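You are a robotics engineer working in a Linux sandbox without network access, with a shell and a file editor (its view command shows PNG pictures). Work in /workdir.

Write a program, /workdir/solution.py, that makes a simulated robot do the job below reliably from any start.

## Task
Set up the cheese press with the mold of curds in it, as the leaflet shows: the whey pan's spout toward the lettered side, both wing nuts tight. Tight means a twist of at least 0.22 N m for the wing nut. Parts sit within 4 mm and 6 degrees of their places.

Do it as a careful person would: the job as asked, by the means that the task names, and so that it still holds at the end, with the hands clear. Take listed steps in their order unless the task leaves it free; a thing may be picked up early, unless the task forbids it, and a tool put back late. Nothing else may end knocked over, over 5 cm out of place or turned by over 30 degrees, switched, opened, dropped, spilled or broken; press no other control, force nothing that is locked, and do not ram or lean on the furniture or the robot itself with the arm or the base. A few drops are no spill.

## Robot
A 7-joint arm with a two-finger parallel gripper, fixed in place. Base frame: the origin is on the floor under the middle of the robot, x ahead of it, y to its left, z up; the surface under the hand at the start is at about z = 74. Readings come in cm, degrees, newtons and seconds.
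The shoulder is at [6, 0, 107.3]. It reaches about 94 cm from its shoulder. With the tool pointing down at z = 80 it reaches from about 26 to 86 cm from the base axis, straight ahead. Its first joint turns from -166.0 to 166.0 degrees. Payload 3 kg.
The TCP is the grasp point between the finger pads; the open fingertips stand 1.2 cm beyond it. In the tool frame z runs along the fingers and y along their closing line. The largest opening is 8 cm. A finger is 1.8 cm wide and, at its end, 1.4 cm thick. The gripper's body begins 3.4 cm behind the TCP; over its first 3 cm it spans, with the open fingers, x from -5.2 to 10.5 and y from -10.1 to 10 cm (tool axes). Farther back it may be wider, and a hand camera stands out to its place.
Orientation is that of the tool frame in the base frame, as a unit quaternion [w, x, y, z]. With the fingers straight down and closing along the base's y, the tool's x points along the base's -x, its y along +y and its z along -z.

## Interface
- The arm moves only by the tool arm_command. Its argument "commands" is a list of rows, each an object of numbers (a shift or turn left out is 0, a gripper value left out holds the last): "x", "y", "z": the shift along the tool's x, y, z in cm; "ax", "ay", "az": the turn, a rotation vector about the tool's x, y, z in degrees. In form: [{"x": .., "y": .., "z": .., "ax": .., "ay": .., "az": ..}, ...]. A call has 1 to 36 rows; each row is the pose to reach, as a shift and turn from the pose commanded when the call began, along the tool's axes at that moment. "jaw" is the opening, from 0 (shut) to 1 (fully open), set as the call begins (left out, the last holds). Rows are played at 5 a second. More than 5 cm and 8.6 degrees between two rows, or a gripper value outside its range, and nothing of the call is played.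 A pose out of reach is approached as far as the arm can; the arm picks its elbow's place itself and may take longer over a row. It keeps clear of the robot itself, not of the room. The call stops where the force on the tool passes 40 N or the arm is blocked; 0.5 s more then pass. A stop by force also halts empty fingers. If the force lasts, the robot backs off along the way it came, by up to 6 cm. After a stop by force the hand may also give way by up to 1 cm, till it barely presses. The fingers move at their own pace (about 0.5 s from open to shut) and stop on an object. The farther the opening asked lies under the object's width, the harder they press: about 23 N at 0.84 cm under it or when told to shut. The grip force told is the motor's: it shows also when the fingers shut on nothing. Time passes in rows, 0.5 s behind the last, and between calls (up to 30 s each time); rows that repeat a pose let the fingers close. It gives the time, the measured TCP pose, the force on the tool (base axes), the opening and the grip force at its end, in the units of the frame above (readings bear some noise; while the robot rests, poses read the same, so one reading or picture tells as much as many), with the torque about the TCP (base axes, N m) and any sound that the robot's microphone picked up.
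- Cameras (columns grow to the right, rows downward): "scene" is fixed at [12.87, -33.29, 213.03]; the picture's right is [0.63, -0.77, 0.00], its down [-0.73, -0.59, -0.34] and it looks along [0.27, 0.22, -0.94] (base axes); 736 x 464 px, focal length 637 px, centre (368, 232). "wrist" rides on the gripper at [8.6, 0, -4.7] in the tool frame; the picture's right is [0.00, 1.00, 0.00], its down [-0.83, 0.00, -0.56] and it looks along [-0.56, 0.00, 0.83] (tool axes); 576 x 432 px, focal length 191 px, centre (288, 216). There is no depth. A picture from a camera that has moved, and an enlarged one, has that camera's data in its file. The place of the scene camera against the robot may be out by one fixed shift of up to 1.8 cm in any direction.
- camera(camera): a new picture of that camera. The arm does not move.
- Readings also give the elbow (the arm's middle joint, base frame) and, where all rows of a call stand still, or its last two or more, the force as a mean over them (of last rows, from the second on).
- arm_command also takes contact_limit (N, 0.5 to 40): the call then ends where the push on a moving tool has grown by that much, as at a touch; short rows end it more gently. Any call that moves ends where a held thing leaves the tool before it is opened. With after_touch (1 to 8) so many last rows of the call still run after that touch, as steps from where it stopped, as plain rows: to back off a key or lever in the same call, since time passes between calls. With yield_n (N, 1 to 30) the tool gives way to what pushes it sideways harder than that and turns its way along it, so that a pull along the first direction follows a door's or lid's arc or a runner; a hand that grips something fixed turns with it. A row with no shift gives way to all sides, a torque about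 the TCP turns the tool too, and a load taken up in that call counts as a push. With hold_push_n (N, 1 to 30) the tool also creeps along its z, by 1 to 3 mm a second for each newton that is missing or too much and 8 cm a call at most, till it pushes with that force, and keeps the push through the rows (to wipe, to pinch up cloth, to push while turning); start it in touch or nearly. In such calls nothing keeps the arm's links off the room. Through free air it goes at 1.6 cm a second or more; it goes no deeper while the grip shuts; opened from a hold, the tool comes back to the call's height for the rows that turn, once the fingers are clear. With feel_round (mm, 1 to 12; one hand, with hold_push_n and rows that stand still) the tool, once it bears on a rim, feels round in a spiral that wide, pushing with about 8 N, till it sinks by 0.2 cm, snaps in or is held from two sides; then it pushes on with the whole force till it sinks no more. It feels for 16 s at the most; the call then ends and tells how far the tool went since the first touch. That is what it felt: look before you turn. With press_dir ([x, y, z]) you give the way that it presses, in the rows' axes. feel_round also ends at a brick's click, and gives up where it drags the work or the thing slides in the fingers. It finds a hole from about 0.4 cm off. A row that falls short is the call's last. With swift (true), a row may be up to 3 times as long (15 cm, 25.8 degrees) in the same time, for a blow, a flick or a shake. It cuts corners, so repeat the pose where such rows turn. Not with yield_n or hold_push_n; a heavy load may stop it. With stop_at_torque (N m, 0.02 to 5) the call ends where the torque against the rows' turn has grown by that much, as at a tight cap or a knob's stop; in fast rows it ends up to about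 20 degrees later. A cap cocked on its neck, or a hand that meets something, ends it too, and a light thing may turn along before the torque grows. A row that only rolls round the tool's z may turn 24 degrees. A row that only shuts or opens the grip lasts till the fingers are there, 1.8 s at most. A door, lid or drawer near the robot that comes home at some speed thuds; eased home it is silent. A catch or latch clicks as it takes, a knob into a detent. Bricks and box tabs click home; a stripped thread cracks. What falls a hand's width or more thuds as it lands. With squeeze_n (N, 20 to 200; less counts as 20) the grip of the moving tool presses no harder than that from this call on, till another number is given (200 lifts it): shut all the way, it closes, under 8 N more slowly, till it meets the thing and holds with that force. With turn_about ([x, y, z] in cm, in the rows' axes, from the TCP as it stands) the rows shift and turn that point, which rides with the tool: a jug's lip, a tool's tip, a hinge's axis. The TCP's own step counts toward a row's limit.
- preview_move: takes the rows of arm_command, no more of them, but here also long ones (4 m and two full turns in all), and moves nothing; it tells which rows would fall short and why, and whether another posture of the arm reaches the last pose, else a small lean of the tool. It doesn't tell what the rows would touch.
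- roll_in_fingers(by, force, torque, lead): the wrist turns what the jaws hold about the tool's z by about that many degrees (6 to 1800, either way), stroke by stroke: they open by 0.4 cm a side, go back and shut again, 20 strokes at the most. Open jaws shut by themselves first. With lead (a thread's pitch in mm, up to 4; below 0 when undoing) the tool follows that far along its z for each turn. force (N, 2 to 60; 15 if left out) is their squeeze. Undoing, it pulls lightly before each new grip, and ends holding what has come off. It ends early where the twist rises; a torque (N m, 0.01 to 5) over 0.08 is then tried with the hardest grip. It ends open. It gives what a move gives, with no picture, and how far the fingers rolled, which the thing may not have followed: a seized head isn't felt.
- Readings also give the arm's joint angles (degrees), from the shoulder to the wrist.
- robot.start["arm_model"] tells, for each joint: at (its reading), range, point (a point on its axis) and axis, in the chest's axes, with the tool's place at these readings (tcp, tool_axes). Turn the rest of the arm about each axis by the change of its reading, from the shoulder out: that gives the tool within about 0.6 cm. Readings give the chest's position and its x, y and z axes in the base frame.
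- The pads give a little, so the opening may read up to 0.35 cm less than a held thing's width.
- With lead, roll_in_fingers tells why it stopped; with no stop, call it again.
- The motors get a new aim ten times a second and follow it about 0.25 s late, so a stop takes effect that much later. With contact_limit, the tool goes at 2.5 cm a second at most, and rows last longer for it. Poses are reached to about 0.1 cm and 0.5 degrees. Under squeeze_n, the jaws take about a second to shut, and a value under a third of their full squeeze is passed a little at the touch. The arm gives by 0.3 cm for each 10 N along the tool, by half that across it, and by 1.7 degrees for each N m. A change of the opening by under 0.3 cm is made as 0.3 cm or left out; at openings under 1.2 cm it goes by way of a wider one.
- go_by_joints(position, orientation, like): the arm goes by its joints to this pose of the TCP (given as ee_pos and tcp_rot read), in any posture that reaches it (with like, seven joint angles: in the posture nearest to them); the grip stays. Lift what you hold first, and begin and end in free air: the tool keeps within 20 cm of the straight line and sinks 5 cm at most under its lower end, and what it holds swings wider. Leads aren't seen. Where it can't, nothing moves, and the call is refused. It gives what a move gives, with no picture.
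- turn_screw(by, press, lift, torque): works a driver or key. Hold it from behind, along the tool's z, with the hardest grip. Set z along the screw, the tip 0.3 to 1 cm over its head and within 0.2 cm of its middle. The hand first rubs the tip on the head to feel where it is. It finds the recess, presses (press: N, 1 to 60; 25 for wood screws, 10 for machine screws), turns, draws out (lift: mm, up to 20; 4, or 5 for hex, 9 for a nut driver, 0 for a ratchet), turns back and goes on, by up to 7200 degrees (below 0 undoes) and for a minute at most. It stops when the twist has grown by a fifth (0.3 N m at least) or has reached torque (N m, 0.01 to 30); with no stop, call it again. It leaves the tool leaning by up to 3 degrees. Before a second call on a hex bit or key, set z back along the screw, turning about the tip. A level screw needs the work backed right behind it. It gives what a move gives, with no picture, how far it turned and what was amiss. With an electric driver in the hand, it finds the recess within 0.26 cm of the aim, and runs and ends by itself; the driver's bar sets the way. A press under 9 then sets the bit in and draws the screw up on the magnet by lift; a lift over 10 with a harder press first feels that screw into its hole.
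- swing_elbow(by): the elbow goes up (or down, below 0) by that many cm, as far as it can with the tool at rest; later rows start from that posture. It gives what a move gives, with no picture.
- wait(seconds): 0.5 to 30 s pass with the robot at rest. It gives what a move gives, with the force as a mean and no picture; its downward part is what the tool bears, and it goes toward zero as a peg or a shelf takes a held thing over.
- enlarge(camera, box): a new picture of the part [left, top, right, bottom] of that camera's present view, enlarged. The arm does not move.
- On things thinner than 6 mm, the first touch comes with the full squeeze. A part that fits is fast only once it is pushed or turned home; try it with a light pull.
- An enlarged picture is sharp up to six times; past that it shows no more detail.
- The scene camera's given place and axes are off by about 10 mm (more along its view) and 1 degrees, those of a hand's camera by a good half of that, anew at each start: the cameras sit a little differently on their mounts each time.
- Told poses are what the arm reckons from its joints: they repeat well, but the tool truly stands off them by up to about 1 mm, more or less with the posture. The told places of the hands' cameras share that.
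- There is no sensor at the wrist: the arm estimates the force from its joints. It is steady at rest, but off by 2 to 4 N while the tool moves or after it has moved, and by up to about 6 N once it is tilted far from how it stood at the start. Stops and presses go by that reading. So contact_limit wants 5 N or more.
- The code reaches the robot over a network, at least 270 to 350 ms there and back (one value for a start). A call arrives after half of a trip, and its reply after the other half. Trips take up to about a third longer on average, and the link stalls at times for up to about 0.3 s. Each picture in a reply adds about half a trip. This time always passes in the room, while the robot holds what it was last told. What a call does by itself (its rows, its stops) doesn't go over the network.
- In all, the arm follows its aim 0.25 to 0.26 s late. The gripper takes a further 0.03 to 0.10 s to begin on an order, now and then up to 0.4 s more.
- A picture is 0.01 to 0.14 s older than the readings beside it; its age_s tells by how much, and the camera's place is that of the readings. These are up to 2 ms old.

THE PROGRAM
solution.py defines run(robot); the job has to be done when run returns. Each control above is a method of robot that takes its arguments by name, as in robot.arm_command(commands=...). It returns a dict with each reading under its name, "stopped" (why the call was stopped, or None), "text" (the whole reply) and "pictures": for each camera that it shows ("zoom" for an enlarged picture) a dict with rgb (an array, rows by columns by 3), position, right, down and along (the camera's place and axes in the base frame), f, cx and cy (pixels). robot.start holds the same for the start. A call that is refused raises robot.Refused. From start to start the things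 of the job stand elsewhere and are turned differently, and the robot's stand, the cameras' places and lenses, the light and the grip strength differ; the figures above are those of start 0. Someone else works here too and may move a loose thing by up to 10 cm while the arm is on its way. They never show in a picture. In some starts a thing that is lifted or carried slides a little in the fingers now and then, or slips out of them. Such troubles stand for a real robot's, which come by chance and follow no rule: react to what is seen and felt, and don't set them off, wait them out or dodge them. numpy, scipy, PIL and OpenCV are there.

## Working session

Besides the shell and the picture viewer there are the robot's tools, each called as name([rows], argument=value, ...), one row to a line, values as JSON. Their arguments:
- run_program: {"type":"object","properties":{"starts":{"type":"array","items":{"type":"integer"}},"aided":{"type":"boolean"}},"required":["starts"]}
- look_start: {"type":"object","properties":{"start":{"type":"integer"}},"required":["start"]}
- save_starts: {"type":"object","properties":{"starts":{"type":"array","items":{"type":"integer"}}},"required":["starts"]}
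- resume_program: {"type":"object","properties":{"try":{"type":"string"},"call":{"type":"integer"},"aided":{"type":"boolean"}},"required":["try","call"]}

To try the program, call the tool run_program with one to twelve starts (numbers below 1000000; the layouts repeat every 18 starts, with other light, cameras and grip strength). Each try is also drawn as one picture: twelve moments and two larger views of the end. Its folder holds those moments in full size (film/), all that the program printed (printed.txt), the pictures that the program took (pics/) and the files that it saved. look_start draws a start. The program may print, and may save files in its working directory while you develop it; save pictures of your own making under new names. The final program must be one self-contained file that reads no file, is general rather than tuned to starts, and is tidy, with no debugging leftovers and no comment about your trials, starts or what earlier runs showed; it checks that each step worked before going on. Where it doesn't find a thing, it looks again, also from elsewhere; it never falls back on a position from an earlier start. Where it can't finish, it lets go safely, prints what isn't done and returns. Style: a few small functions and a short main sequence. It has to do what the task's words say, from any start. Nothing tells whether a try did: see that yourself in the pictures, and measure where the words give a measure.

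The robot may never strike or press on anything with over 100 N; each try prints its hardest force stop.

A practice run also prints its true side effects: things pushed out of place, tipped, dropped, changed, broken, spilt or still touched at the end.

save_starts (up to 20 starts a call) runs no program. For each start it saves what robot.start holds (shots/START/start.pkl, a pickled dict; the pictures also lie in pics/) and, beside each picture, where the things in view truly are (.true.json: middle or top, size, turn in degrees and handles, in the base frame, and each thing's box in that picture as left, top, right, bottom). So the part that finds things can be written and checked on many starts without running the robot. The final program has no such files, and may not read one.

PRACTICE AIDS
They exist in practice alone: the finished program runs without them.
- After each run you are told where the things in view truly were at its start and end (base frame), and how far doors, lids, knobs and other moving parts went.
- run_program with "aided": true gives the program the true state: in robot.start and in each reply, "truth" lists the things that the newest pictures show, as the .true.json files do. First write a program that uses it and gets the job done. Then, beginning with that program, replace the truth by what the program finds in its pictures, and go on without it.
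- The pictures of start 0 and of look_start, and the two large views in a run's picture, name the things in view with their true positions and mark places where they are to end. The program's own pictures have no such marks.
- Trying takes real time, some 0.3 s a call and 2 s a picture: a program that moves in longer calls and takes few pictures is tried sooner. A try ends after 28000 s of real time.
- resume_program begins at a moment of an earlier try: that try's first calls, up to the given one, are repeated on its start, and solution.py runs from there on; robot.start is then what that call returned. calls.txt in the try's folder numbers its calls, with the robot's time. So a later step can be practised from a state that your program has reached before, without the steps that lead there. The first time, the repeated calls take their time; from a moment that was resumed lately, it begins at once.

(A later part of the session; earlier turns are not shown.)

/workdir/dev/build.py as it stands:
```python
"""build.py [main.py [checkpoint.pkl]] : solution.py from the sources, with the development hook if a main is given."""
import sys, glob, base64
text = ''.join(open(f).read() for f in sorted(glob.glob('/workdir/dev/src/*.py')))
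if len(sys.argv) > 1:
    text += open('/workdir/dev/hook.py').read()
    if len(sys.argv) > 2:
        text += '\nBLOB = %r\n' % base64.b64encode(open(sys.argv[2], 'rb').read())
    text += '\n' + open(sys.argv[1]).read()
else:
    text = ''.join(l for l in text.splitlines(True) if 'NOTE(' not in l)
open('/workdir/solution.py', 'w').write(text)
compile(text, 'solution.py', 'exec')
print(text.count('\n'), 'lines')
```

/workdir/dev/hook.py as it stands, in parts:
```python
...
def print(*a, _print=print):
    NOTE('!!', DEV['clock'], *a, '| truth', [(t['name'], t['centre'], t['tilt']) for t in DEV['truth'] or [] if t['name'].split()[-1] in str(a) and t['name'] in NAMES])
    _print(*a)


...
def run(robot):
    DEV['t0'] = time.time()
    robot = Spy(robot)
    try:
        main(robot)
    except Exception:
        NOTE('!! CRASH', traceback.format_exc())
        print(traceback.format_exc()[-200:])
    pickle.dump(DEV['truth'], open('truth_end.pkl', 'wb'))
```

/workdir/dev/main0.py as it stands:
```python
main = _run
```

run_program(starts=[27,28,29,30,31,32], aided=true)

```text
start 27: the program crashed; ended at 1 s after 1 calls; force stops 0; side effects: none; picture: runs/020_start27/film.png
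truly, at the start (base frame, cm): cheese press middle [55.6, -3.8, 85.5], turned 51.0 degrees; whey pan middle [45.0, 22.4, 75.0], turned -84.0 degrees; cheese mold middle [38.7, -31.6, 78.1], turned -151.0 degrees; follower disc middle [58.4, -31.7, 75.6], turned -80.0 degrees; pusher block middle [43.7, 38.1, 76.2], turned 134.0 degrees; pressure bar middle [60.0, 27.7, 74.9], turned -92.0 degrees; press spring middle [35.7, -19.2, 75.7], turned -19.0 degrees; press spring middle [51.9, -44.5, 75.7], turned 22.0 degrees; top bar middle [68.5, 25.2, 74.8], turned 101.0 degrees; wing nut middle [78.8, 8.1, 75.2], turned 42.0 degrees; wing nut middle [68.2, -29.1, 75.2], turned -78.0 degrees
truly, at the end (base frame, cm): cheese press middle [55.6, -3.8, 85.5], turned 51.0 degrees; whey pan middle [45.0, 22.4, 75.0], turned -84.0 degrees; cheese mold middle [38.7, -31.6, 78.1], turned -151.0 degrees; follower disc middle [58.4, -31.7, 75.6], turned -80.0 degrees; pusher block middle [43.7, 38.1, 76.2], turned 134.0 degrees; pressure bar middle [60.0, 27.7, 74.9], turned -92.0 degrees; press spring middle [35.7, -19.2, 75.7], turned -19.0 degrees; press spring middle [51.9, -44.5, 75.7], turned 22.0 degrees; top bar middle [68.5, 25.2, 74.8], turned 101.0 degrees; wing nut middle [78.8, 8.1, 75.2], turned 42.0 degrees; wing nut middle [68.2, -29.1, 75.2], turned -78.0 degrees
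^^^^^^^^^^^^^^^^^^^^^
  File "solution.py", line 628, in play
    return self.take(self.robot.arm_command(commands=rows, **options), self.at @ pose(*steps[-1]))
                     ~~~~~~~~~~~~~~~~~~~~~~^^^^^^^^^^^^^^^^^^^^^^^^^^
  File "solution.py", line 1270, in call
    NOTE(f"   #{DEV['calls']} {r['clock']:.0f}s", name[:3], len(k.get('commands', [])), d, o or '', '->', np.array(r['ee_pos']), 'F', np.array(r['contact_force']).round(1),
    ~~~~^^^^^^^^^^^^^^^^^^^^^^^^^^^^^^^^^^^^^^^^^^^^^^^^^^^^^^^^^^^^^^^^^^^^^^^^^^^^^^^^^^^^^^^^^^^^^^^^^^^^^^^^^^^^^^^^^^^^^^^^^^^^^^^^^^^^^^^^^^^^^^^^^^^^^^^^^^^^^^^^^^^^
         'M', np.array(r['moment']), 'w', r['grip_width'], r['finger_force'], np.round(r['joint angles']).astype(int) if name == 'go_by_joints' or len(k.get('commands', [])) > 7 else round(r['joint angles'][6]),
         ^^^^^^^^^^^^^^^^^^^^^^^^^^^^^^^^^^^^^^^^^^^^^^^^^^^^^^^^^^^^^^^^^^^^^^^^^^^^^^^^^^^^^^^^^^^^^^^^^^^^^^^^^^^^^^^^^^^^^^^^^^^^^^^^^^^^^^^^^^^^^^^^^^^^^^^^^^^^^^^^^^^^^^^^^^^^^^^^^^^^^^^^^^^^^^^^^^^^^^^^^^
         (r['stopped'] or '').replace('the force on the tool changed by as much as was asked', 'TOUCH')[:60], [l for l in r['text'].split('\n') if ':' not in l[:45] or 'sound' in l or 'heard' in l] or '')
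         ^^^^^^^^^^^^^^^^^^^^^^^^^^^^^^^^^^^^^^^^^^^^^^^^^^^^^^^^^^^^^^^^^^^^^^^^^^^^^^^^^^^^^^^^^^^^^^^^^^^^^^^^^^^^^^^^^^^^^^^^^^^^^^^^^^^^^^^^^^^^^^^^^^^^^^^^^^^^^^^^^^^^^^^^^^^^^^^^^^^^^^^^^^^^^^^^^^^
  File "solution.py", line 1239, in NOTE
    print(*[round(float(v), 2) if isinstance(v, (float, np.floating)) else v for v in a], file=f)
    ~~~~~^^^^^^^^^^^^^^^^^^^^^^^^^^^^^^^^^^^^^^^^^^^^^^^^^^^^^^^^^^^^^^^^^^^^^^^^^^^^^^^^^^^^^^^^
TypeError: print() got an unexpected keyword argument 'file'

During handling of the above exception, another exception occurred:

Traceback (most recent call last):
  File "solution.py", line 1372, in run
    NOTE('!! CRASH', traceback.format_exc())
    ~~~~^^^^^^^^^^^^^^^^^^^^^^^^^^^^^^^^^^^^
  File "solution.py", line 1239, in NOTE
    print(*[round(float(v), 2) if isinstance(v, (float, np.floating)) else v for v in a], file=f)
    ~~~~~^^^^^^^^^^^^^^^^^^^^^^^^^^^^^^^^^^^^^^^^^^^^^^^^^^^^^^^^^^^^^^^^^^^^^^^^^^^^^^^^^^^^^^^^
TypeError: print() got an unexpected keyword argument 'file'

start 28: the program crashed; ended at 1 s after 1 calls; force stops 0; side effects: none; picture: runs/020_start28/film.png
truly, at the start (base frame, cm): cheese press middle [59.4, 1.7, 85.5], turned -106.0 degrees; whey pan middle [53.6, 35.0, 75.0], turned 139.0 degrees; cheese mold middle [53.4, -30.8, 78.1], turned -32.0 degrees; follower disc middle [75.8, -41.7, 75.6], turned 156.0 degrees; pusher block middle [88.1, 28.1, 76.2], turned -16.0 degrees; pressure bar middle [71.1, 40.4, 74.9], turned 92.0 degrees; press spring middle [79.7, -28.9, 75.7], turned 111.0 degrees; press spring middle [77.2, -7.3, 75.7], turned 132.0 degrees; top bar middle [85.2, 7.7, 74.8], turned -124.0 degrees; wing nut middle [56.4, -48.6, 75.2], turned 110.0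 degrees; wing nut middle [51.8, -18.6, 75.2], turned 117.0 degrees
truly, at the end (base frame, cm): cheese press middle [59.4, 1.7, 85.5], turned -106.0 degrees; whey pan middle [53.6, 35.0, 75.0], turned 139.0 degrees; cheese mold middle [53.4, -30.8, 78.1], turned -32.0 degrees; follower disc middle [75.8, -41.7, 75.6], turned 156.0 degrees; pusher block middle [88.1, 28.1, 76.2], turned -16.0 degrees; pressure bar middle [71.1, 40.4, 74.9], turned 92.0 degrees; press spring middle [79.7, -28.9, 75.7], turned 111.0 degrees; press spring middle [77.2, -7.3, 75.7], turned 132.0 degrees; top bar middle [85.2, 7.7, 74.8], turned -124.0 degrees; wing nut middle [56.4, -48.6, 75.2], turned 110.0 degrees; wing nut middle [51.8, -18.6, 75.2], turned 117.0 degrees
^^^^^^^^^^^^^^^^^^^^^
  File "solution.py", line 628, in play
    return self.take(self.robot.arm_command(commands=rows, **options), self.at @ pose(*steps[-1]))
                     ~~~~~~~~~~~~~~~~~~~~~~^^^^^^^^^^^^^^^^^^^^^^^^^^
  File "solution.py", line 1270, in call
    NOTE(f"   #{DEV['calls']} {r['clock']:.0f}s", name[:3], len(k.get('commands', [])), d, o or '', '->', np.array(r['ee_pos']), 'F', np.array(r['contact_force']).round(1),
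    ~~~~^^^^^^^^^^^^^^^^^^^^^^^^^^^^^^^^^^^^^^^^^^^^^^^^^^^^^^^^^^^^^^^^^^^^^^^^^^^^^^^^^^^^^^^^^^^^^^^^^^^^^^^^^^^^^^^^^^^^^^^^^^^^^^^^^^^^^^^^^^^^^^^^^^^^^^^^^^^^^^^^^^^^
         'M', np.array(r['moment']), 'w', r['grip_width'], r['finger_force'], np.round(r['joint angles']).astype(int) if name == 'go_by_joints' or len(k.get('commands', [])) > 7 else round(r['joint angles'][6]),
         ^^^^^^^^^^^^^^^^^^^^^^^^^^^^^^^^^^^^^^^^^^^^^^^^^^^^^^^^^^^^^^^^^^^^^^^^^^^^^^^^^^^^^^^^^^^^^^^^^^^^^^^^^^^^^^^^^^^^^^^^^^^^^^^^^^^^^^^^^^^^^^^^^^^^^^^^^^^^^^^^^^^^^^^^^^^^^^^^^^^^^^^^^^^^^^^^^^^^^^^^^^
         (r['stopped'] or '').replace('the force on the tool changed by as much as was asked', 'TOUCH')[:60], [l for l in r['text'].split('\n') if ':' not in l[:45] or 'sound' in l or 'heard' in l] or '')
         ^^^^^^^^^^^^^^^^^^^^^^^^^^^^^^^^^^^^^^^^^^^^^^^^^^^^^^^^^^^^^^^^^^^^^^^^^^^^^^^^^^^^^^^^^^^^^^^^^^^^^^^^^^^^^^^^^^^^^^^^^^^^^^^^^^^^^^^^^^^^^^^^^^^^^^^^^^^^^^^^^^^^^^^^^^^^^^^^^^^^^^^^^^^^^^^^^^^
  File "solution.py", line 1239, in NOTE
    print(*[round(float(v), 2) if isinstance(v, (float, np.floating)) else v for v in a], file=f)
    ~~~~~^^^^^^^^^^^^^^^^^^^^^^^^^^^^^^^^^^^^^^^^^^^^^^^^^^^^^^^^^^^^^^^^^^^^^^^^^^^^^^^^^^^^^^^^
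TypeError: print() got an unexpected keyword argument 'file'

During handling of the above exception, another exception occurred:

Traceback (most recent call last):
  File "solution.py", line 1372, in run
    NOTE('!! CRASH', traceback.format_exc())
    ~~~~^^^^^^^^^^^^^^^^^^^^^^^^^^^^^^^^^^^^
  File "solution.py", line 1239, in NOTE
    print(*[round(float(v), 2) if isinstance(v, (float, np.floating)) else v for v in a], file=f)
    ~~~~~^^^^^^^^^^^^^^^^^^^^^^^^^^^^^^^^^^^^^^^^^^^^^^^^^^^^^^^^^^^^^^^^^^^^^^^^^^^^^^^^^^^^^^^^
TypeError: print() got an unexpected keyword argument 'file'

start 29: the program crashed; ended at 3 s after 1 calls; force stops 0; side effects: none; picture: runs/020_start29/film.png
truly, at the start (base frame, cm): cheese press middle [45.1, 50.7, 85.5], turned -144.0 degrees; whey pan middle [18.3, 58.5, 75.0], turned -101.0 degrees; cheese mold middle [52.6, 31.4, 78.1], turned -147.0 degrees; follower disc middle [60.8, 9.2, 75.6], turned -36.0 degrees; pusher block middle [8.8, 71.7, 76.2], turned 66.0 degrees; pressure bar middle [21.3, 78.8, 74.9], turned -48.0 degrees; press spring middle [66.6, 23.9, 75.7], turned 178.0 degrees; press spring middle [63.1, 42.5, 75.7], turned 119.0 degrees; top bar middle [34.4, 75.4, 74.8], turned -49.0 degrees; wing nut middle [33.5, 64.7, 75.2], turned 8.0 degrees; wing nut middle [68.4, 46.5, 75.2], turned 140.0 degrees
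truly, at the end (base frame, cm): cheese press middle [45.1, 50.7, 85.5], turned -144.0 degrees; whey pan middle [18.3, 58.5, 75.0], turned -101.0 degrees; cheese mold middle [52.6, 31.4, 78.1], turned -147.0 degrees; follower disc middle [60.8, 9.2, 75.6], turned -36.0 degrees; pusher block middle [8.8, 71.7, 76.2], turned 66.0 degrees; pressure bar middle [21.3, 78.8, 74.9], turned -48.0 degrees; press spring middle [66.6, 23.9, 75.7], turned 178.0 degrees; press spring middle [63.1, 42.5, 75.7], turned 119.0 degrees; top bar middle [34.4, 75.4, 74.8], turned -49.0 degrees; wing nut middle [33.5, 64.7, 75.2], turned 8.0 degrees; wing nut middle [68.4, 46.5, 75.2], turned 140.0 degrees
^^^^^^^^^^^^^^^^^^^^^
  File "solution.py", line 628, in play
    return self.take(self.robot.arm_command(commands=rows, **options), self.at @ pose(*steps[-1]))
                     ~~~~~~~~~~~~~~~~~~~~~~^^^^^^^^^^^^^^^^^^^^^^^^^^
  File "solution.py", line 1270, in call
    NOTE(f"   #{DEV['calls']} {r['clock']:.0f}s", name[:3], len(k.get('commands', [])), d, o or '', '->', np.array(r['ee_pos']), 'F', np.array(r['contact_force']).round(1),
    ~~~~^^^^^^^^^^^^^^^^^^^^^^^^^^^^^^^^^^^^^^^^^^^^^^^^^^^^^^^^^^^^^^^^^^^^^^^^^^^^^^^^^^^^^^^^^^^^^^^^^^^^^^^^^^^^^^^^^^^^^^^^^^^^^^^^^^^^^^^^^^^^^^^^^^^^^^^^^^^^^^^^^^^^
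         'M', np.array(r['moment']), 'w', r['grip_width'], r['finger_force'], np.round(r['joint angles']).astype(int) if name == 'go_by_joints' or len(k.get('commands', [])) > 7 else round(r['joint angles'][6]),
         ^^^^^^^^^^^^^^^^^^^^^^^^^^^^^^^^^^^^^^^^^^^^^^^^^^^^^^^^^^^^^^^^^^^^^^^^^^^^^^^^^^^^^^^^^^^^^^^^^^^^^^^^^^^^^^^^^^^^^^^^^^^^^^^^^^^^^^^^^^^^^^^^^^^^^^^^^^^^^^^^^^^^^^^^^^^^^^^^^^^^^^^^^^^^^^^^^^^^^^^^^^
         (r['stopped'] or '').replace('the force on the tool changed by as much as was asked', 'TOUCH')[:60], [l for l in r['text'].split('\n') if ':' not in l[:45] or 'sound' in l or 'heard' in l] or '')
         ^^^^^^^^^^^^^^^^^^^^^^^^^^^^^^^^^^^^^^^^^^^^^^^^^^^^^^^^^^^^^^^^^^^^^^^^^^^^^^^^^^^^^^^^^^^^^^^^^^^^^^^^^^^^^^^^^^^^^^^^^^^^^^^^^^^^^^^^^^^^^^^^^^^^^^^^^^^^^^^^^^^^^^^^^^^^^^^^^^^^^^^^^^^^^^^^^^^
  File "solution.py", line 1239, in NOTE
    print(*[round(float(v), 2) if isinstance(v, (float, np.floating)) else v for v in a], file=f)
    ~~~~~^^^^^^^^^^^^^^^^^^^^^^^^^^^^^^^^^^^^^^^^^^^^^^^^^^^^^^^^^^^^^^^^^^^^^^^^^^^^^^^^^^^^^^^^
TypeError: print() got an unexpected keyword argument 'file'

During handling of the above exception, another exception occurred:

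Traceback (most recent call last):
  File "solution.py", line 1372, in run
    NOTE('!! CRASH', traceback.format_exc())
    ~~~~^^^^^^^^^^^^^^^^^^^^^^^^^^^^^^^^^^^^
  File "solution.py", line 1239, in NOTE
    print(*[round(float(v), 2) if isinstance(v, (float, np.floating)) else v for v in a], file=f)
    ~~~~~^^^^^^^^^^^^^^^^^^^^^^^^^^^^^^^^^^^^^^^^^^^^^^^^^^^^^^^^^^^^^^^^^^^^^^^^^^^^^^^^^^^^^^^^
TypeError: print() got an unexpected keyword argument 'file'

start 30: the program crashed; ended at 4 s after 1 calls; force stops 0; side effects: none; picture: runs/020_start30/film.png
truly, at the start (base frame, cm): cheese press middle [34.8, 45.7, 85.5], turned -133.0 degrees; whey pan middle [13.4, 57.4, 75.0], turned -167.0 degrees; cheese mold middle [47.5, 23.9, 78.1], turned -86.0 degrees; follower disc middle [57.8, 6.8, 75.6], turned -37.0 degrees; pusher block middle [2.3, 71.3, 76.2], turned 71.0 degrees; pressure bar middle [23.1, 72.9, 74.9], turned -46.0 degrees; press spring middle [55.1, 32.9, 75.7], turned 77.0 degrees; press spring middle [46.6, 41.1, 75.7], turned -156.0 degrees; top bar middle [48.0, 65.5, 74.8], turned 135.0 degrees; wing nut middle [36.6, 29.8, 75.2], turned -123.0 degrees; wing nut middle [53.3, 45.0, 75.2], turned 155.0 degrees
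truly, at the end (base frame, cm): cheese press middle [34.8, 45.7, 85.5], turned -133.0 degrees; whey pan middle [13.4, 57.4, 75.0], turned -167.0 degrees; cheese mold middle [47.5, 23.9, 78.1], turned -86.0 degrees; follower disc middle [57.8, 6.8, 75.6], turned -37.0 degrees; pusher block middle [2.3, 71.3, 76.2], turned 71.0 degrees; pressure bar middle [23.1, 72.9, 74.9], turned -46.0 degrees; press spring middle [55.1, 32.9, 75.7], turned 77.0 degrees; press spring middle [46.6, 41.1, 75.7], turned -156.0 degrees; top bar middle [48.0, 65.5, 74.8], turned 135.0 degrees; wing nut middle [36.6, 29.8, 75.2], turned -123.0 degrees; wing nut middle [53.3, 45.0, 75.2], turned 155.0 degrees
^^^^^^^^^^^^^^^^^^^^^
  File "solution.py", line 628, in play
    return self.take(self.robot.arm_command(commands=rows, **options), self.at @ pose(*steps[-1]))
                     ~~~~~~~~~~~~~~~~~~~~~~^^^^^^^^^^^^^^^^^^^^^^^^^^
  File "solution.py", line 1270, in call
    NOTE(f"   #{DEV['calls']} {r['clock']:.0f}s", name[:3], len(k.get('commands', [])), d, o or '', '->', np.array(r['ee_pos']), 'F', np.array(r['contact_force']).round(1),
    ~~~~^^^^^^^^^^^^^^^^^^^^^^^^^^^^^^^^^^^^^^^^^^^^^^^^^^^^^^^^^^^^^^^^^^^^^^^^^^^^^^^^^^^^^^^^^^^^^^^^^^^^^^^^^^^^^^^^^^^^^^^^^^^^^^^^^^^^^^^^^^^^^^^^^^^^^^^^^^^^^^^^^^^^
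         'M', np.array(r['moment']), 'w', r['grip_width'], r['finger_force'], np.round(r['joint angles']).astype(int) if name == 'go_by_joints' or len(k.get('commands', [])) > 7 else round(r['joint angles'][6]),
         ^^^^^^^^^^^^^^^^^^^^^^^^^^^^^^^^^^^^^^^^^^^^^^^^^^^^^^^^^^^^^^^^^^^^^^^^^^^^^^^^^^^^^^^^^^^^^^^^^^^^^^^^^^^^^^^^^^^^^^^^^^^^^^^^^^^^^^^^^^^^^^^^^^^^^^^^^^^^^^^^^^^^^^^^^^^^^^^^^^^^^^^^^^^^^^^^^^^^^^^^^^
         (r['stopped'] or '').replace('the force on the tool changed by as much as was asked', 'TOUCH')[:60], [l for l in r['text'].split('\n') if ':' not in l[:45] or 'sound' in l or 'heard' in l] or '')
         ^^^^^^^^^^^^^^^^^^^^^^^^^^^^^^^^^^^^^^^^^^^^^^^^^^^^^^^^^^^^^^^^^^^^^^^^^^^^^^^^^^^^^^^^^^^^^^^^^^^^^^^^^^^^^^^^^^^^^^^^^^^^^^^^^^^^^^^^^^^^^^^^^^^^^^^^^^^^^^^^^^^^^^^^^^^^^^^^^^^^^^^^^^^^^^^^^^^
  File "solution.py", line 1239, in NOTE
    print(*[round(float(v), 2) if isinstance(v, (float, np.floating)) else v for v in a], file=f)
    ~~~~~^^^^^^^^^^^^^^^^^^^^^^^^^^^^^^^^^^^^^^^^^^^^^^^^^^^^^^^^^^^^^^^^^^^^^^^^^^^^^^^^^^^^^^^^
TypeError: print() got an unexpected keyword argument 'file'

During handling of the above exception, another exception occurred:

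Traceback (most recent call last):
  File "solution.py", line 1372, in run
    NOTE('!! CRASH', traceback.format_exc())
    ~~~~^^^^^^^^^^^^^^^^^^^^^^^^^^^^^^^^^^^^
  File "solution.py", line 1239, in NOTE
    print(*[round(float(v), 2) if isinstance(v, (float, np.floating)) else v for v in a], file=f)
    ~~~~~^^^^^^^^^^^^^^^^^^^^^^^^^^^^^^^^^^^^^^^^^^^^^^^^^^^^^^^^^^^^^^^^^^^^^^^^^^^^^^^^^^^^^^^^
TypeError: print() got an unexpected keyword argument 'file'

start 31: the program crashed; ended at 3 s after 1 calls; force stops 0; side effects: none; picture: runs/020_start31/film.png
truly, at the start (base frame, cm): cheese press middle [47.2, 1.0, 85.5], turned -87.0 degrees; whey pan middle [42.0, 28.0, 75.0], turned -6.0 degrees; cheese mold middle [37.5, -23.9, 78.1], turned -121.0 degrees; follower disc middle [51.2, -43.2, 75.6], turned 68.0 degrees; pusher block middle [64.7, 24.7, 76.2], turned -112.0 degrees; pressure bar middle [55.6, 28.0, 74.9], turned -90.0 degrees; press spring middle [63.5, -2.4, 75.7], turned 110.0 degrees; press spring middle [61.6, -25.0, 75.7], turned -109.0 degrees; top bar middle [53.7, 49.7, 74.8], turned 7.0 degrees; wing nut middle [61.1, -20.0, 75.2], turned 11.0 degrees; wing nut middle [55.0, -29.0, 75.2], turned -85.0 degrees
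truly, at the end (base frame, cm): cheese press middle [47.2, 1.0, 85.5], turned -87.0 degrees; whey pan middle [42.0, 28.0, 75.0], turned -6.0 degrees; cheese mold middle [37.5, -23.9, 78.1], turned -121.0 degrees; follower disc middle [51.2, -43.2, 75.6], turned 68.0 degrees; pusher block middle [64.7, 24.7, 76.2], turned -112.0 degrees; pressure bar middle [55.6, 28.0, 74.9], turned -90.0 degrees; press spring middle [63.5, -2.4, 75.7], turned 110.0 degrees; press spring middle [61.6, -25.0, 75.7], turned -109.0 degrees; top bar middle [53.7, 49.7, 74.8], turned 7.0 degrees; wing nut middle [61.1, -20.0, 75.2], turned 11.0 degrees; wing nut middle [55.0, -29.0, 75.2], turned -85.0 degrees
^^^^^^^^^^^^^^^^^^^^^
  File "solution.py", line 628, in play
    return self.take(self.robot.arm_command(commands=rows, **options), self.at @ pose(*steps[-1]))
                     ~~~~~~~~~~~~~~~~~~~~~~^^^^^^^^^^^^^^^^^^^^^^^^^^
  File "solution.py", line 1270, in call
    NOTE(f"   #{DEV['calls']} {r['clock']:.0f}s", name[:3], len(k.get('commands', [])), d, o or '', '->', np.array(r['ee_pos']), 'F', np.array(r['contact_force']).round(1),
    ~~~~^^^^^^^^^^^^^^^^^^^^^^^^^^^^^^^^^^^^^^^^^^^^^^^^^^^^^^^^^^^^^^^^^^^^^^^^^^^^^^^^^^^^^^^^^^^^^^^^^^^^^^^^^^^^^^^^^^^^^^^^^^^^^^^^^^^^^^^^^^^^^^^^^^^^^^^^^^^^^^^^^^^^
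         'M', np.array(r['moment']), 'w', r['grip_width'], r['finger_force'], np.round(r['joint angles']).astype(int) if name == 'go_by_joints' or len(k.get('commands', [])) > 7 else round(r['joint angles'][6]),
         ^^^^^^^^^^^^^^^^^^^^^^^^^^^^^^^^^^^^^^^^^^^^^^^^^^^^^^^^^^^^^^^^^^^^^^^^^^^^^^^^^^^^^^^^^^^^^^^^^^^^^^^^^^^^^^^^^^^^^^^^^^^^^^^^^^^^^^^^^^^^^^^^^^^^^^^^^^^^^^^^^^^^^^^^^^^^^^^^^^^^^^^^^^^^^^^^^^^^^^^^^^
         (r['stopped'] or '').replace('the force on the tool changed by as much as was asked', 'TOUCH')[:60], [l for l in r['text'].split('\n') if ':' not in l[:45] or 'sound' in l or 'heard' in l] or '')
         ^^^^^^^^^^^^^^^^^^^^^^^^^^^^^^^^^^^^^^^^^^^^^^^^^^^^^^^^^^^^^^^^^^^^^^^^^^^^^^^^^^^^^^^^^^^^^^^^^^^^^^^^^^^^^^^^^^^^^^^^^^^^^^^^^^^^^^^^^^^^^^^^^^^^^^^^^^^^^^^^^^^^^^^^^^^^^^^^^^^^^^^^^^^^^^^^^^^
  File "solution.py", line 1239, in NOTE
    print(*[round(float(v), 2) if isinstance(v, (float, np.floating)) else v for v in a], file=f)
    ~~~~~^^^^^^^^^^^^^^^^^^^^^^^^^^^^^^^^^^^^^^^^^^^^^^^^^^^^^^^^^^^^^^^^^^^^^^^^^^^^^^^^^^^^^^^^
TypeError: print() got an unexpected keyword argument 'file'

During handling of the above exception, another exception occurred:

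Traceback (most recent call last):
  File "solution.py", line 1372, in run
    NOTE('!! CRASH', traceback.format_exc())
    ~~~~^^^^^^^^^^^^^^^^^^^^^^^^^^^^^^^^^^^^
  File "solution.py", line 1239, in NOTE
    print(*[round(float(v), 2) if isinstance(v, (float, np.floating)) else v for v in a], file=f)
    ~~~~~^^^^^^^^^^^^^^^^^^^^^^^^^^^^^^^^^^^^^^^^^^^^^^^^^^^^^^^^^^^^^^^^^^^^^^^^^^^^^^^^^^^^^^^^
TypeError: print() got an unexpected keyword argument 'file'

start 32: the program crashed; ended at 1 s after 1 calls; force stops 0; side effects: none; picture: runs/020_start32/film.png
truly, at the start (base frame, cm): cheese press middle [45.9, 6.1, 85.5], turned 174.0 degrees; whey pan middle [39.4, 26.6, 75.0], turned -86.0 degrees; cheese mold middle [43.7, -20.5, 78.1], turned -5.0 degrees; follower disc middle [57.9, -40.8, 75.6], turned 117.0 degrees; pusher block middle [34.7, 45.5, 76.2], turned 157.0 degrees; pressure bar middle [53.1, 34.5, 74.9], turned -81.0 degrees; press spring middle [45.6, -32.6, 75.7], turned -111.0 degrees; press spring middle [40.9, -9.7, 75.7], turned 162.0 degrees; top bar middle [67.5, 36.2, 74.8], turned -116.0 degrees; wing nut middle [56.4, -8.0, 75.2], turned -143.0 degrees; wing nut middle [54.5, -15.2, 75.2], turned -23.0 degrees; leaflet middle [71.8, -9.9, 87.3], turned -92.0 degrees
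truly, at the end (base frame, cm): cheese press middle [45.9, 6.1, 85.5], turned 174.0 degrees; whey pan middle [39.4, 26.6, 75.0], turned -86.0 degrees; cheese mold middle [43.7, -20.5, 78.1], turned -5.0 degrees; follower disc middle [57.9, -40.8, 75.6], turned 117.0 degrees; pusher block middle [34.7, 45.5, 76.2], turned 157.0 degrees; pressure bar middle [53.1, 34.5, 74.9], turned -81.0 degrees; press spring middle [45.6, -32.6, 75.7], turned -111.0 degrees; press spring middle [40.9, -9.7, 75.7], turned 162.0 degrees; top bar middle [67.5, 36.2, 74.8], turned -116.0 degrees; wing nut middle [56.4, -8.0, 75.2], turned -143.0 degrees; wing nut middle [54.5, -15.2, 75.2], turned -23.0 degrees; leaflet middle [71.8, -9.9, 87.3], turned -92.0 degrees
^^^^^^^^^^^^^^^^^^^^^
  File "solution.py", line 628, in play
    return self.take(self.robot.arm_command(commands=rows, **options), self.at @ pose(*steps[-1]))
                     ~~~~~~~~~~~~~~~~~~~~~~^^^^^^^^^^^^^^^^^^^^^^^^^^
  File "solution.py", line 1270, in call
    NOTE(f"   #{DEV['calls']} {r['clock']:.0f}s", name[:3], len(k.get('commands', [])), d, o or '', '->', np.array(r['ee_pos']), 'F', np.array(r['contact_force']).round(1),
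    ~~~~^^^^^^^^^^^^^^^^^^^^^^^^^^^^^^^^^^^^^^^^^^^^^^^^^^^^^^^^^^^^^^^^^^^^^^^^^^^^^^^^^^^^^^^^^^^^^^^^^^^^^^^^^^^^^^^^^^^^^^^^^^^^^^^^^^^^^^^^^^^^^^^^^^^^^^^^^^^^^^^^^^^^
         'M', np.array(r['moment']), 'w', r['grip_width'], r['finger_force'], np.round(r['joint angles']).astype(int) if name == 'go_by_joints' or len(k.get('commands', [])) > 7 else round(r['joint angles'][6]),
         ^^^^^^^^^^^^^^^^^^^^^^^^^^^^^^^^^^^^^^^^^^^^^^^^^^^^^^^^^^^^^^^^^^^^^^^^^^^^^^^^^^^^^^^^^^^^^^^^^^^^^^^^^^^^^^^^^^^^^^^^^^^^^^^^^^^^^^^^^^^^^^^^^^^^^^^^^^^^^^^^^^^^^^^^^^^^^^^^^^^^^^^^^^^^^^^^^^^^^^^^^^
         (r['stopped'] or '').replace('the force on the tool changed by as much as was asked', 'TOUCH')[:60], [l for l in r['text'].split('\n') if ':' not in l[:45] or 'sound' in l or 'heard' in l] or '')
         ^^^^^^^^^^^^^^^^^^^^^^^^^^^^^^^^^^^^^^^^^^^^^^^^^^^^^^^^^^^^^^^^^^^^^^^^^^^^^^^^^^^^^^^^^^^^^^^^^^^^^^^^^^^^^^^^^^^^^^^^^^^^^^^^^^^^^^^^^^^^^^^^^^^^^^^^^^^^^^^^^^^^^^^^^^^^^^^^^^^^^^^^^^^^^^^^^^^
  File "solution.py", line 1239, in NOTE
    print(*[round(float(v), 2) if isinstance(v, (float, np.floating)) else v for v in a], file=f)
    ~~~~~^^^^^^^^^^^^^^^^^^^^^^^^^^^^^^^^^^^^^^^^^^^^^^^^^^^^^^^^^^^^^^^^^^^^^^^^^^^^^^^^^^^^^^^^
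TypeError: print() got an unexpected keyword argument 'file'

During handling of the above exception, another exception occurred:

Traceback (most recent call last):
  File "solution.py", line 1372, in run
    NOTE('!! CRASH', traceback.format_exc())
    ~~~~^^^^^^^^^^^^^^^^^^^^^^^^^^^^^^^^^^^^
  File "solution.py", line 1239, in NOTE
    print(*[round(float(v), 2) if isinstance(v, (float, np.floating)) else v for v in a], file=f)
    ~~~~~^^^^^^^^^^^^^^^^^^^^^^^^^^^^^^^^^^^^^^^^^^^^^^^^^^^^^^^^^^^^^^^^^^^^^^^^^^^^^^^^^^^^^^^^
TypeError: print() got an unexpected keyword argument 'file'
```

```bash
cd /workdir && python3 - <<'E'
s=open('dev/hook.py').read()
s=s.replace("""        print(*[round(float(v), 2) if isinstance(v, (float, np.floating)) else v for v in a], file=f)""","""        f.write(' '.join(str(round(float(v), 2) if isinstance(v, (float, np.floating)) else v) for v in a) + '\\n')""")
s=s.replace("        print(traceback.format_exc()[-200:])","        print('CRASH', traceback.format_exc()[-120:])")
open('dev/hook.py','w').write(s)
E
python3 dev/build.py dev/main0.py
```

```text
1376 lines
```

run_program(starts=[27], aided=true)

```text
start 27: the program ran to its end; ended at 459 s after 323 calls; force stops 0; side effects: none; picture: runs/021_start27/film.png
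truly, at the start (base frame, cm): cheese press middle [55.6, -3.8, 85.5], turned 51.0 degrees; whey pan middle [45.0, 22.4, 75.0], turned -84.0 degrees; cheese mold middle [38.7, -31.6, 78.1], turned -151.0 degrees; follower disc middle [58.4, -31.7, 75.6], turned -80.0 degrees; pusher block middle [43.7, 38.1, 76.2], turned 134.0 degrees; pressure bar middle [60.0, 27.7, 74.9], turned -92.0 degrees; press spring middle [35.7, -19.2, 75.7], turned -19.0 degrees; press spring middle [51.9, -44.5, 75.7], turned 22.0 degrees; top bar middle [68.5, 25.2, 74.8], turned 101.0 degrees; wing nut middle [78.8, 8.1, 75.2], turned 42.0 degrees; wing nut middle [68.2, -29.1, 75.2], turned -78.0 degrees
truly, at the end (base frame, cm): cheese press middle [55.6, -3.8, 85.5], turned 51.0 degrees; whey pan middle [57.2, -5.0, 78.4], turned 51.0 degrees; cheese mold middle [55.9, -3.9, 81.9], turned -116.0 degrees; follower disc middle [56.0, -3.9, 84.8], turned -43.0 degrees; pusher block middle [56.0, -3.9, 86.8], turned 98.0 degrees; pressure bar middle [56.0, -3.9, 89.9], turned -129.0 degrees; press spring middle [49.9, -11.4, 92.5], turned 2.0 degrees; press spring middle [51.5, -47.6, 75.0], turned -13.0 degrees; wing nut middle [68.2, -29.1, 75.2], turned -78.0 degrees; leaflet middle [85.0, -34.5, 87.3], turned -96.0 degrees
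Again: the spring is not where it was.
Again: the arm did not arrive (stopped in row 3: the held thing left the tool; the commanded pose is now the measured one).
Again: the arm did not arrive (stopped in row 5: the held thing left the tool; the commanded pose is now the measured one).
Again: the spring is not where it was.
Again: the spring is not where it was.
Again: the spring is not where it was.
Again: the spring is not where it was.
Not done: the spring is not in its place.
```

```bash
cd /workdir/runs/021_start27 && grep -n '!!\|^>\|^seat\|FIND\|checkpoint' log.txt | cut -c1-260
```

```text
3: FIND press [56.91 -3.64] 51 err 1.16
17:> find_parts
24: FIND leaflet [ 83.25 -34.26] -96 err 99.0
25: FIND whey pan [46.79 22.66] -84 err 0.17
26: FIND mold NONE
27: FIND pressure bar [60.19 27.77] 87 err 0.2
28: FIND top bar [68.75 25.3 ] 100 err 0.27
29: FIND follower disc [ 58.42 -31.57] 0 err 0.13
30: FIND pusher block [43.88 38.26] 0 err 0.24
31: FIND wing nut [78.98  8.1 ] 43 err 0.18
32: FIND wing nut [ 68.33 -29.08] 102 err 0.13
33: FIND spring [ 51.99 -44.52] 0 err 0.09
34: FIND spring [ 35.82 -19.12] 0 err 0.14
35:== checkpoint find_parts0 call 53 clock 69.8 real 75
36:> install 
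37:> reach whey pan g7 seat cost 0.8 sw 0
51:> put whey pan g7 seat cost 0.8 sw 0 
64:seat whey pan 0.15
68:== checkpoint install1 call 78 clock 133.6 real 122
69:> install 
70:> seek  
73: FIND mold [ 38.71 -31.6 ] 0 err 0.01
74:> reach mold g1 seat cost 0.0 sw 0
87:> put mold g1 seat cost 0.0 sw 0 
100:seat mold 0.13
104:== checkpoint install2 call 111 clock 178.8 real 163
105:> install 
106:> reach follower disc g0 seat cost 0.0 sw 0
120:> put follower disc g0 seat cost 0.0 sw 0 
132:seat follower disc 0.01
136:== checkpoint install3 call 135 clock 215.3 real 192
137:> install 
138:> reach pusher block g0 seat cost 0.0 sw 0
152:> put pusher block g0 seat cost 0.0 sw 0 
164:seat pusher block 0.01
168:== checkpoint install4 call 159 clock 254.4 real 225
169:> install 
170:> reach pressure bar g0 seat cost 0.1 sw 0
184:> put pressure bar g0 seat cost 0.1 sw 0 
197:seat pressure bar 0.04
201:== checkpoint install5 call 184 clock 295.9 real 262
202:> install 
203:> reach spring g0 seat cost 0.0 sw 0
217:> put spring g0 seat cost 0.0 sw 0 
229:seat spring 0.02
233:== checkpoint install6 call 208 clock 333.1 real 300
234:> install 
235:> reach spring g0 seat cost 0.0 sw 0
240:!! 340.1 Again: the spring is not where it was. | truth [('press spring', [49.9, -11.4, 92.5], 0), ('press spring', [51.9, -44.5, 75.7], 0)]
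241:> recover
243:> seek  
246: FIND spring [ 52.   -44.36] 0 err 0.17
247:> reach spring g0 seat cost 0.0 sw 0
258:!! 362.7 Again: the arm did not arrive (stopped in row 3: the held thing left the tool; the commanded pose is now the measured one). | truth []
259:> recover
262:> seek  
264: FIND spring [ 52.   -44.39] 0 err 0.15
265:> reach spring g0 seat cost 0.0 sw 0
277:> put spring g0 seat cost 0.0 sw 0 
279:!! 387.1 Again: the arm did not arrive (stopped in row 5: the held thing left the tool; the commanded pose is now the measured one). | truth []
280:> recover
283:> seek  
285: FIND spring [ 51.46 -46.65] 0 err 0.95
286:> reach spring g0 seat cost 0.0 sw 0
290:!! 399.3 Again: the spring is not where it was. | truth [('press spring', [49.9, -11.4, 92.5], 0), ('press spring', [51.5, -47.6, 75.0], 90)]
291:> recover
293:> seek  
295: FIND spring [ 51.41 -46.94] 0 err 0.67
296:> reach spring g0 seat cost 0.0 sw 0
300:!! 409.6 Again: the spring is not where it was. | truth [('press spring', [49.9, -11.4, 92.5], 0), ('press spring', [51.5, -47.6, 75.0], 90)]
301:> recover
303:> seek  
305: FIND spring NONE
308: FIND spring NONE
311: FIND spring [ 50.6  -47.34] 0 err 0.94
312:> reach spring g0 seat cost 0.0 sw 0
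316:!! 444.2 Again: the spring is not where it was. | truth [('press spring', [49.9, -11.4, 92.5], 0), ('press spring', [51.5, -47.6, 75.0], 90)]
317:> recover
319:> seek  
322: FIND spring [ 51.26 -47.61] 0 err 0.24
323:> reach spring g0 seat cost 0.0 sw 0
327:!! 455.9 Again: the spring is not where it was. | truth [('press spring', [49.9, -11.4, 92.5], 0), ('press spring', [51.5, -47.6, 75.0], 90)]
328:> recover
330:!! 457.6 Not done: the spring is not in its place. | truth [('press spring', [49.9, -11.4, 92.5], 0), ('press spring', [51.5, -47.6, 75.0], 90)]
331:> recover
```

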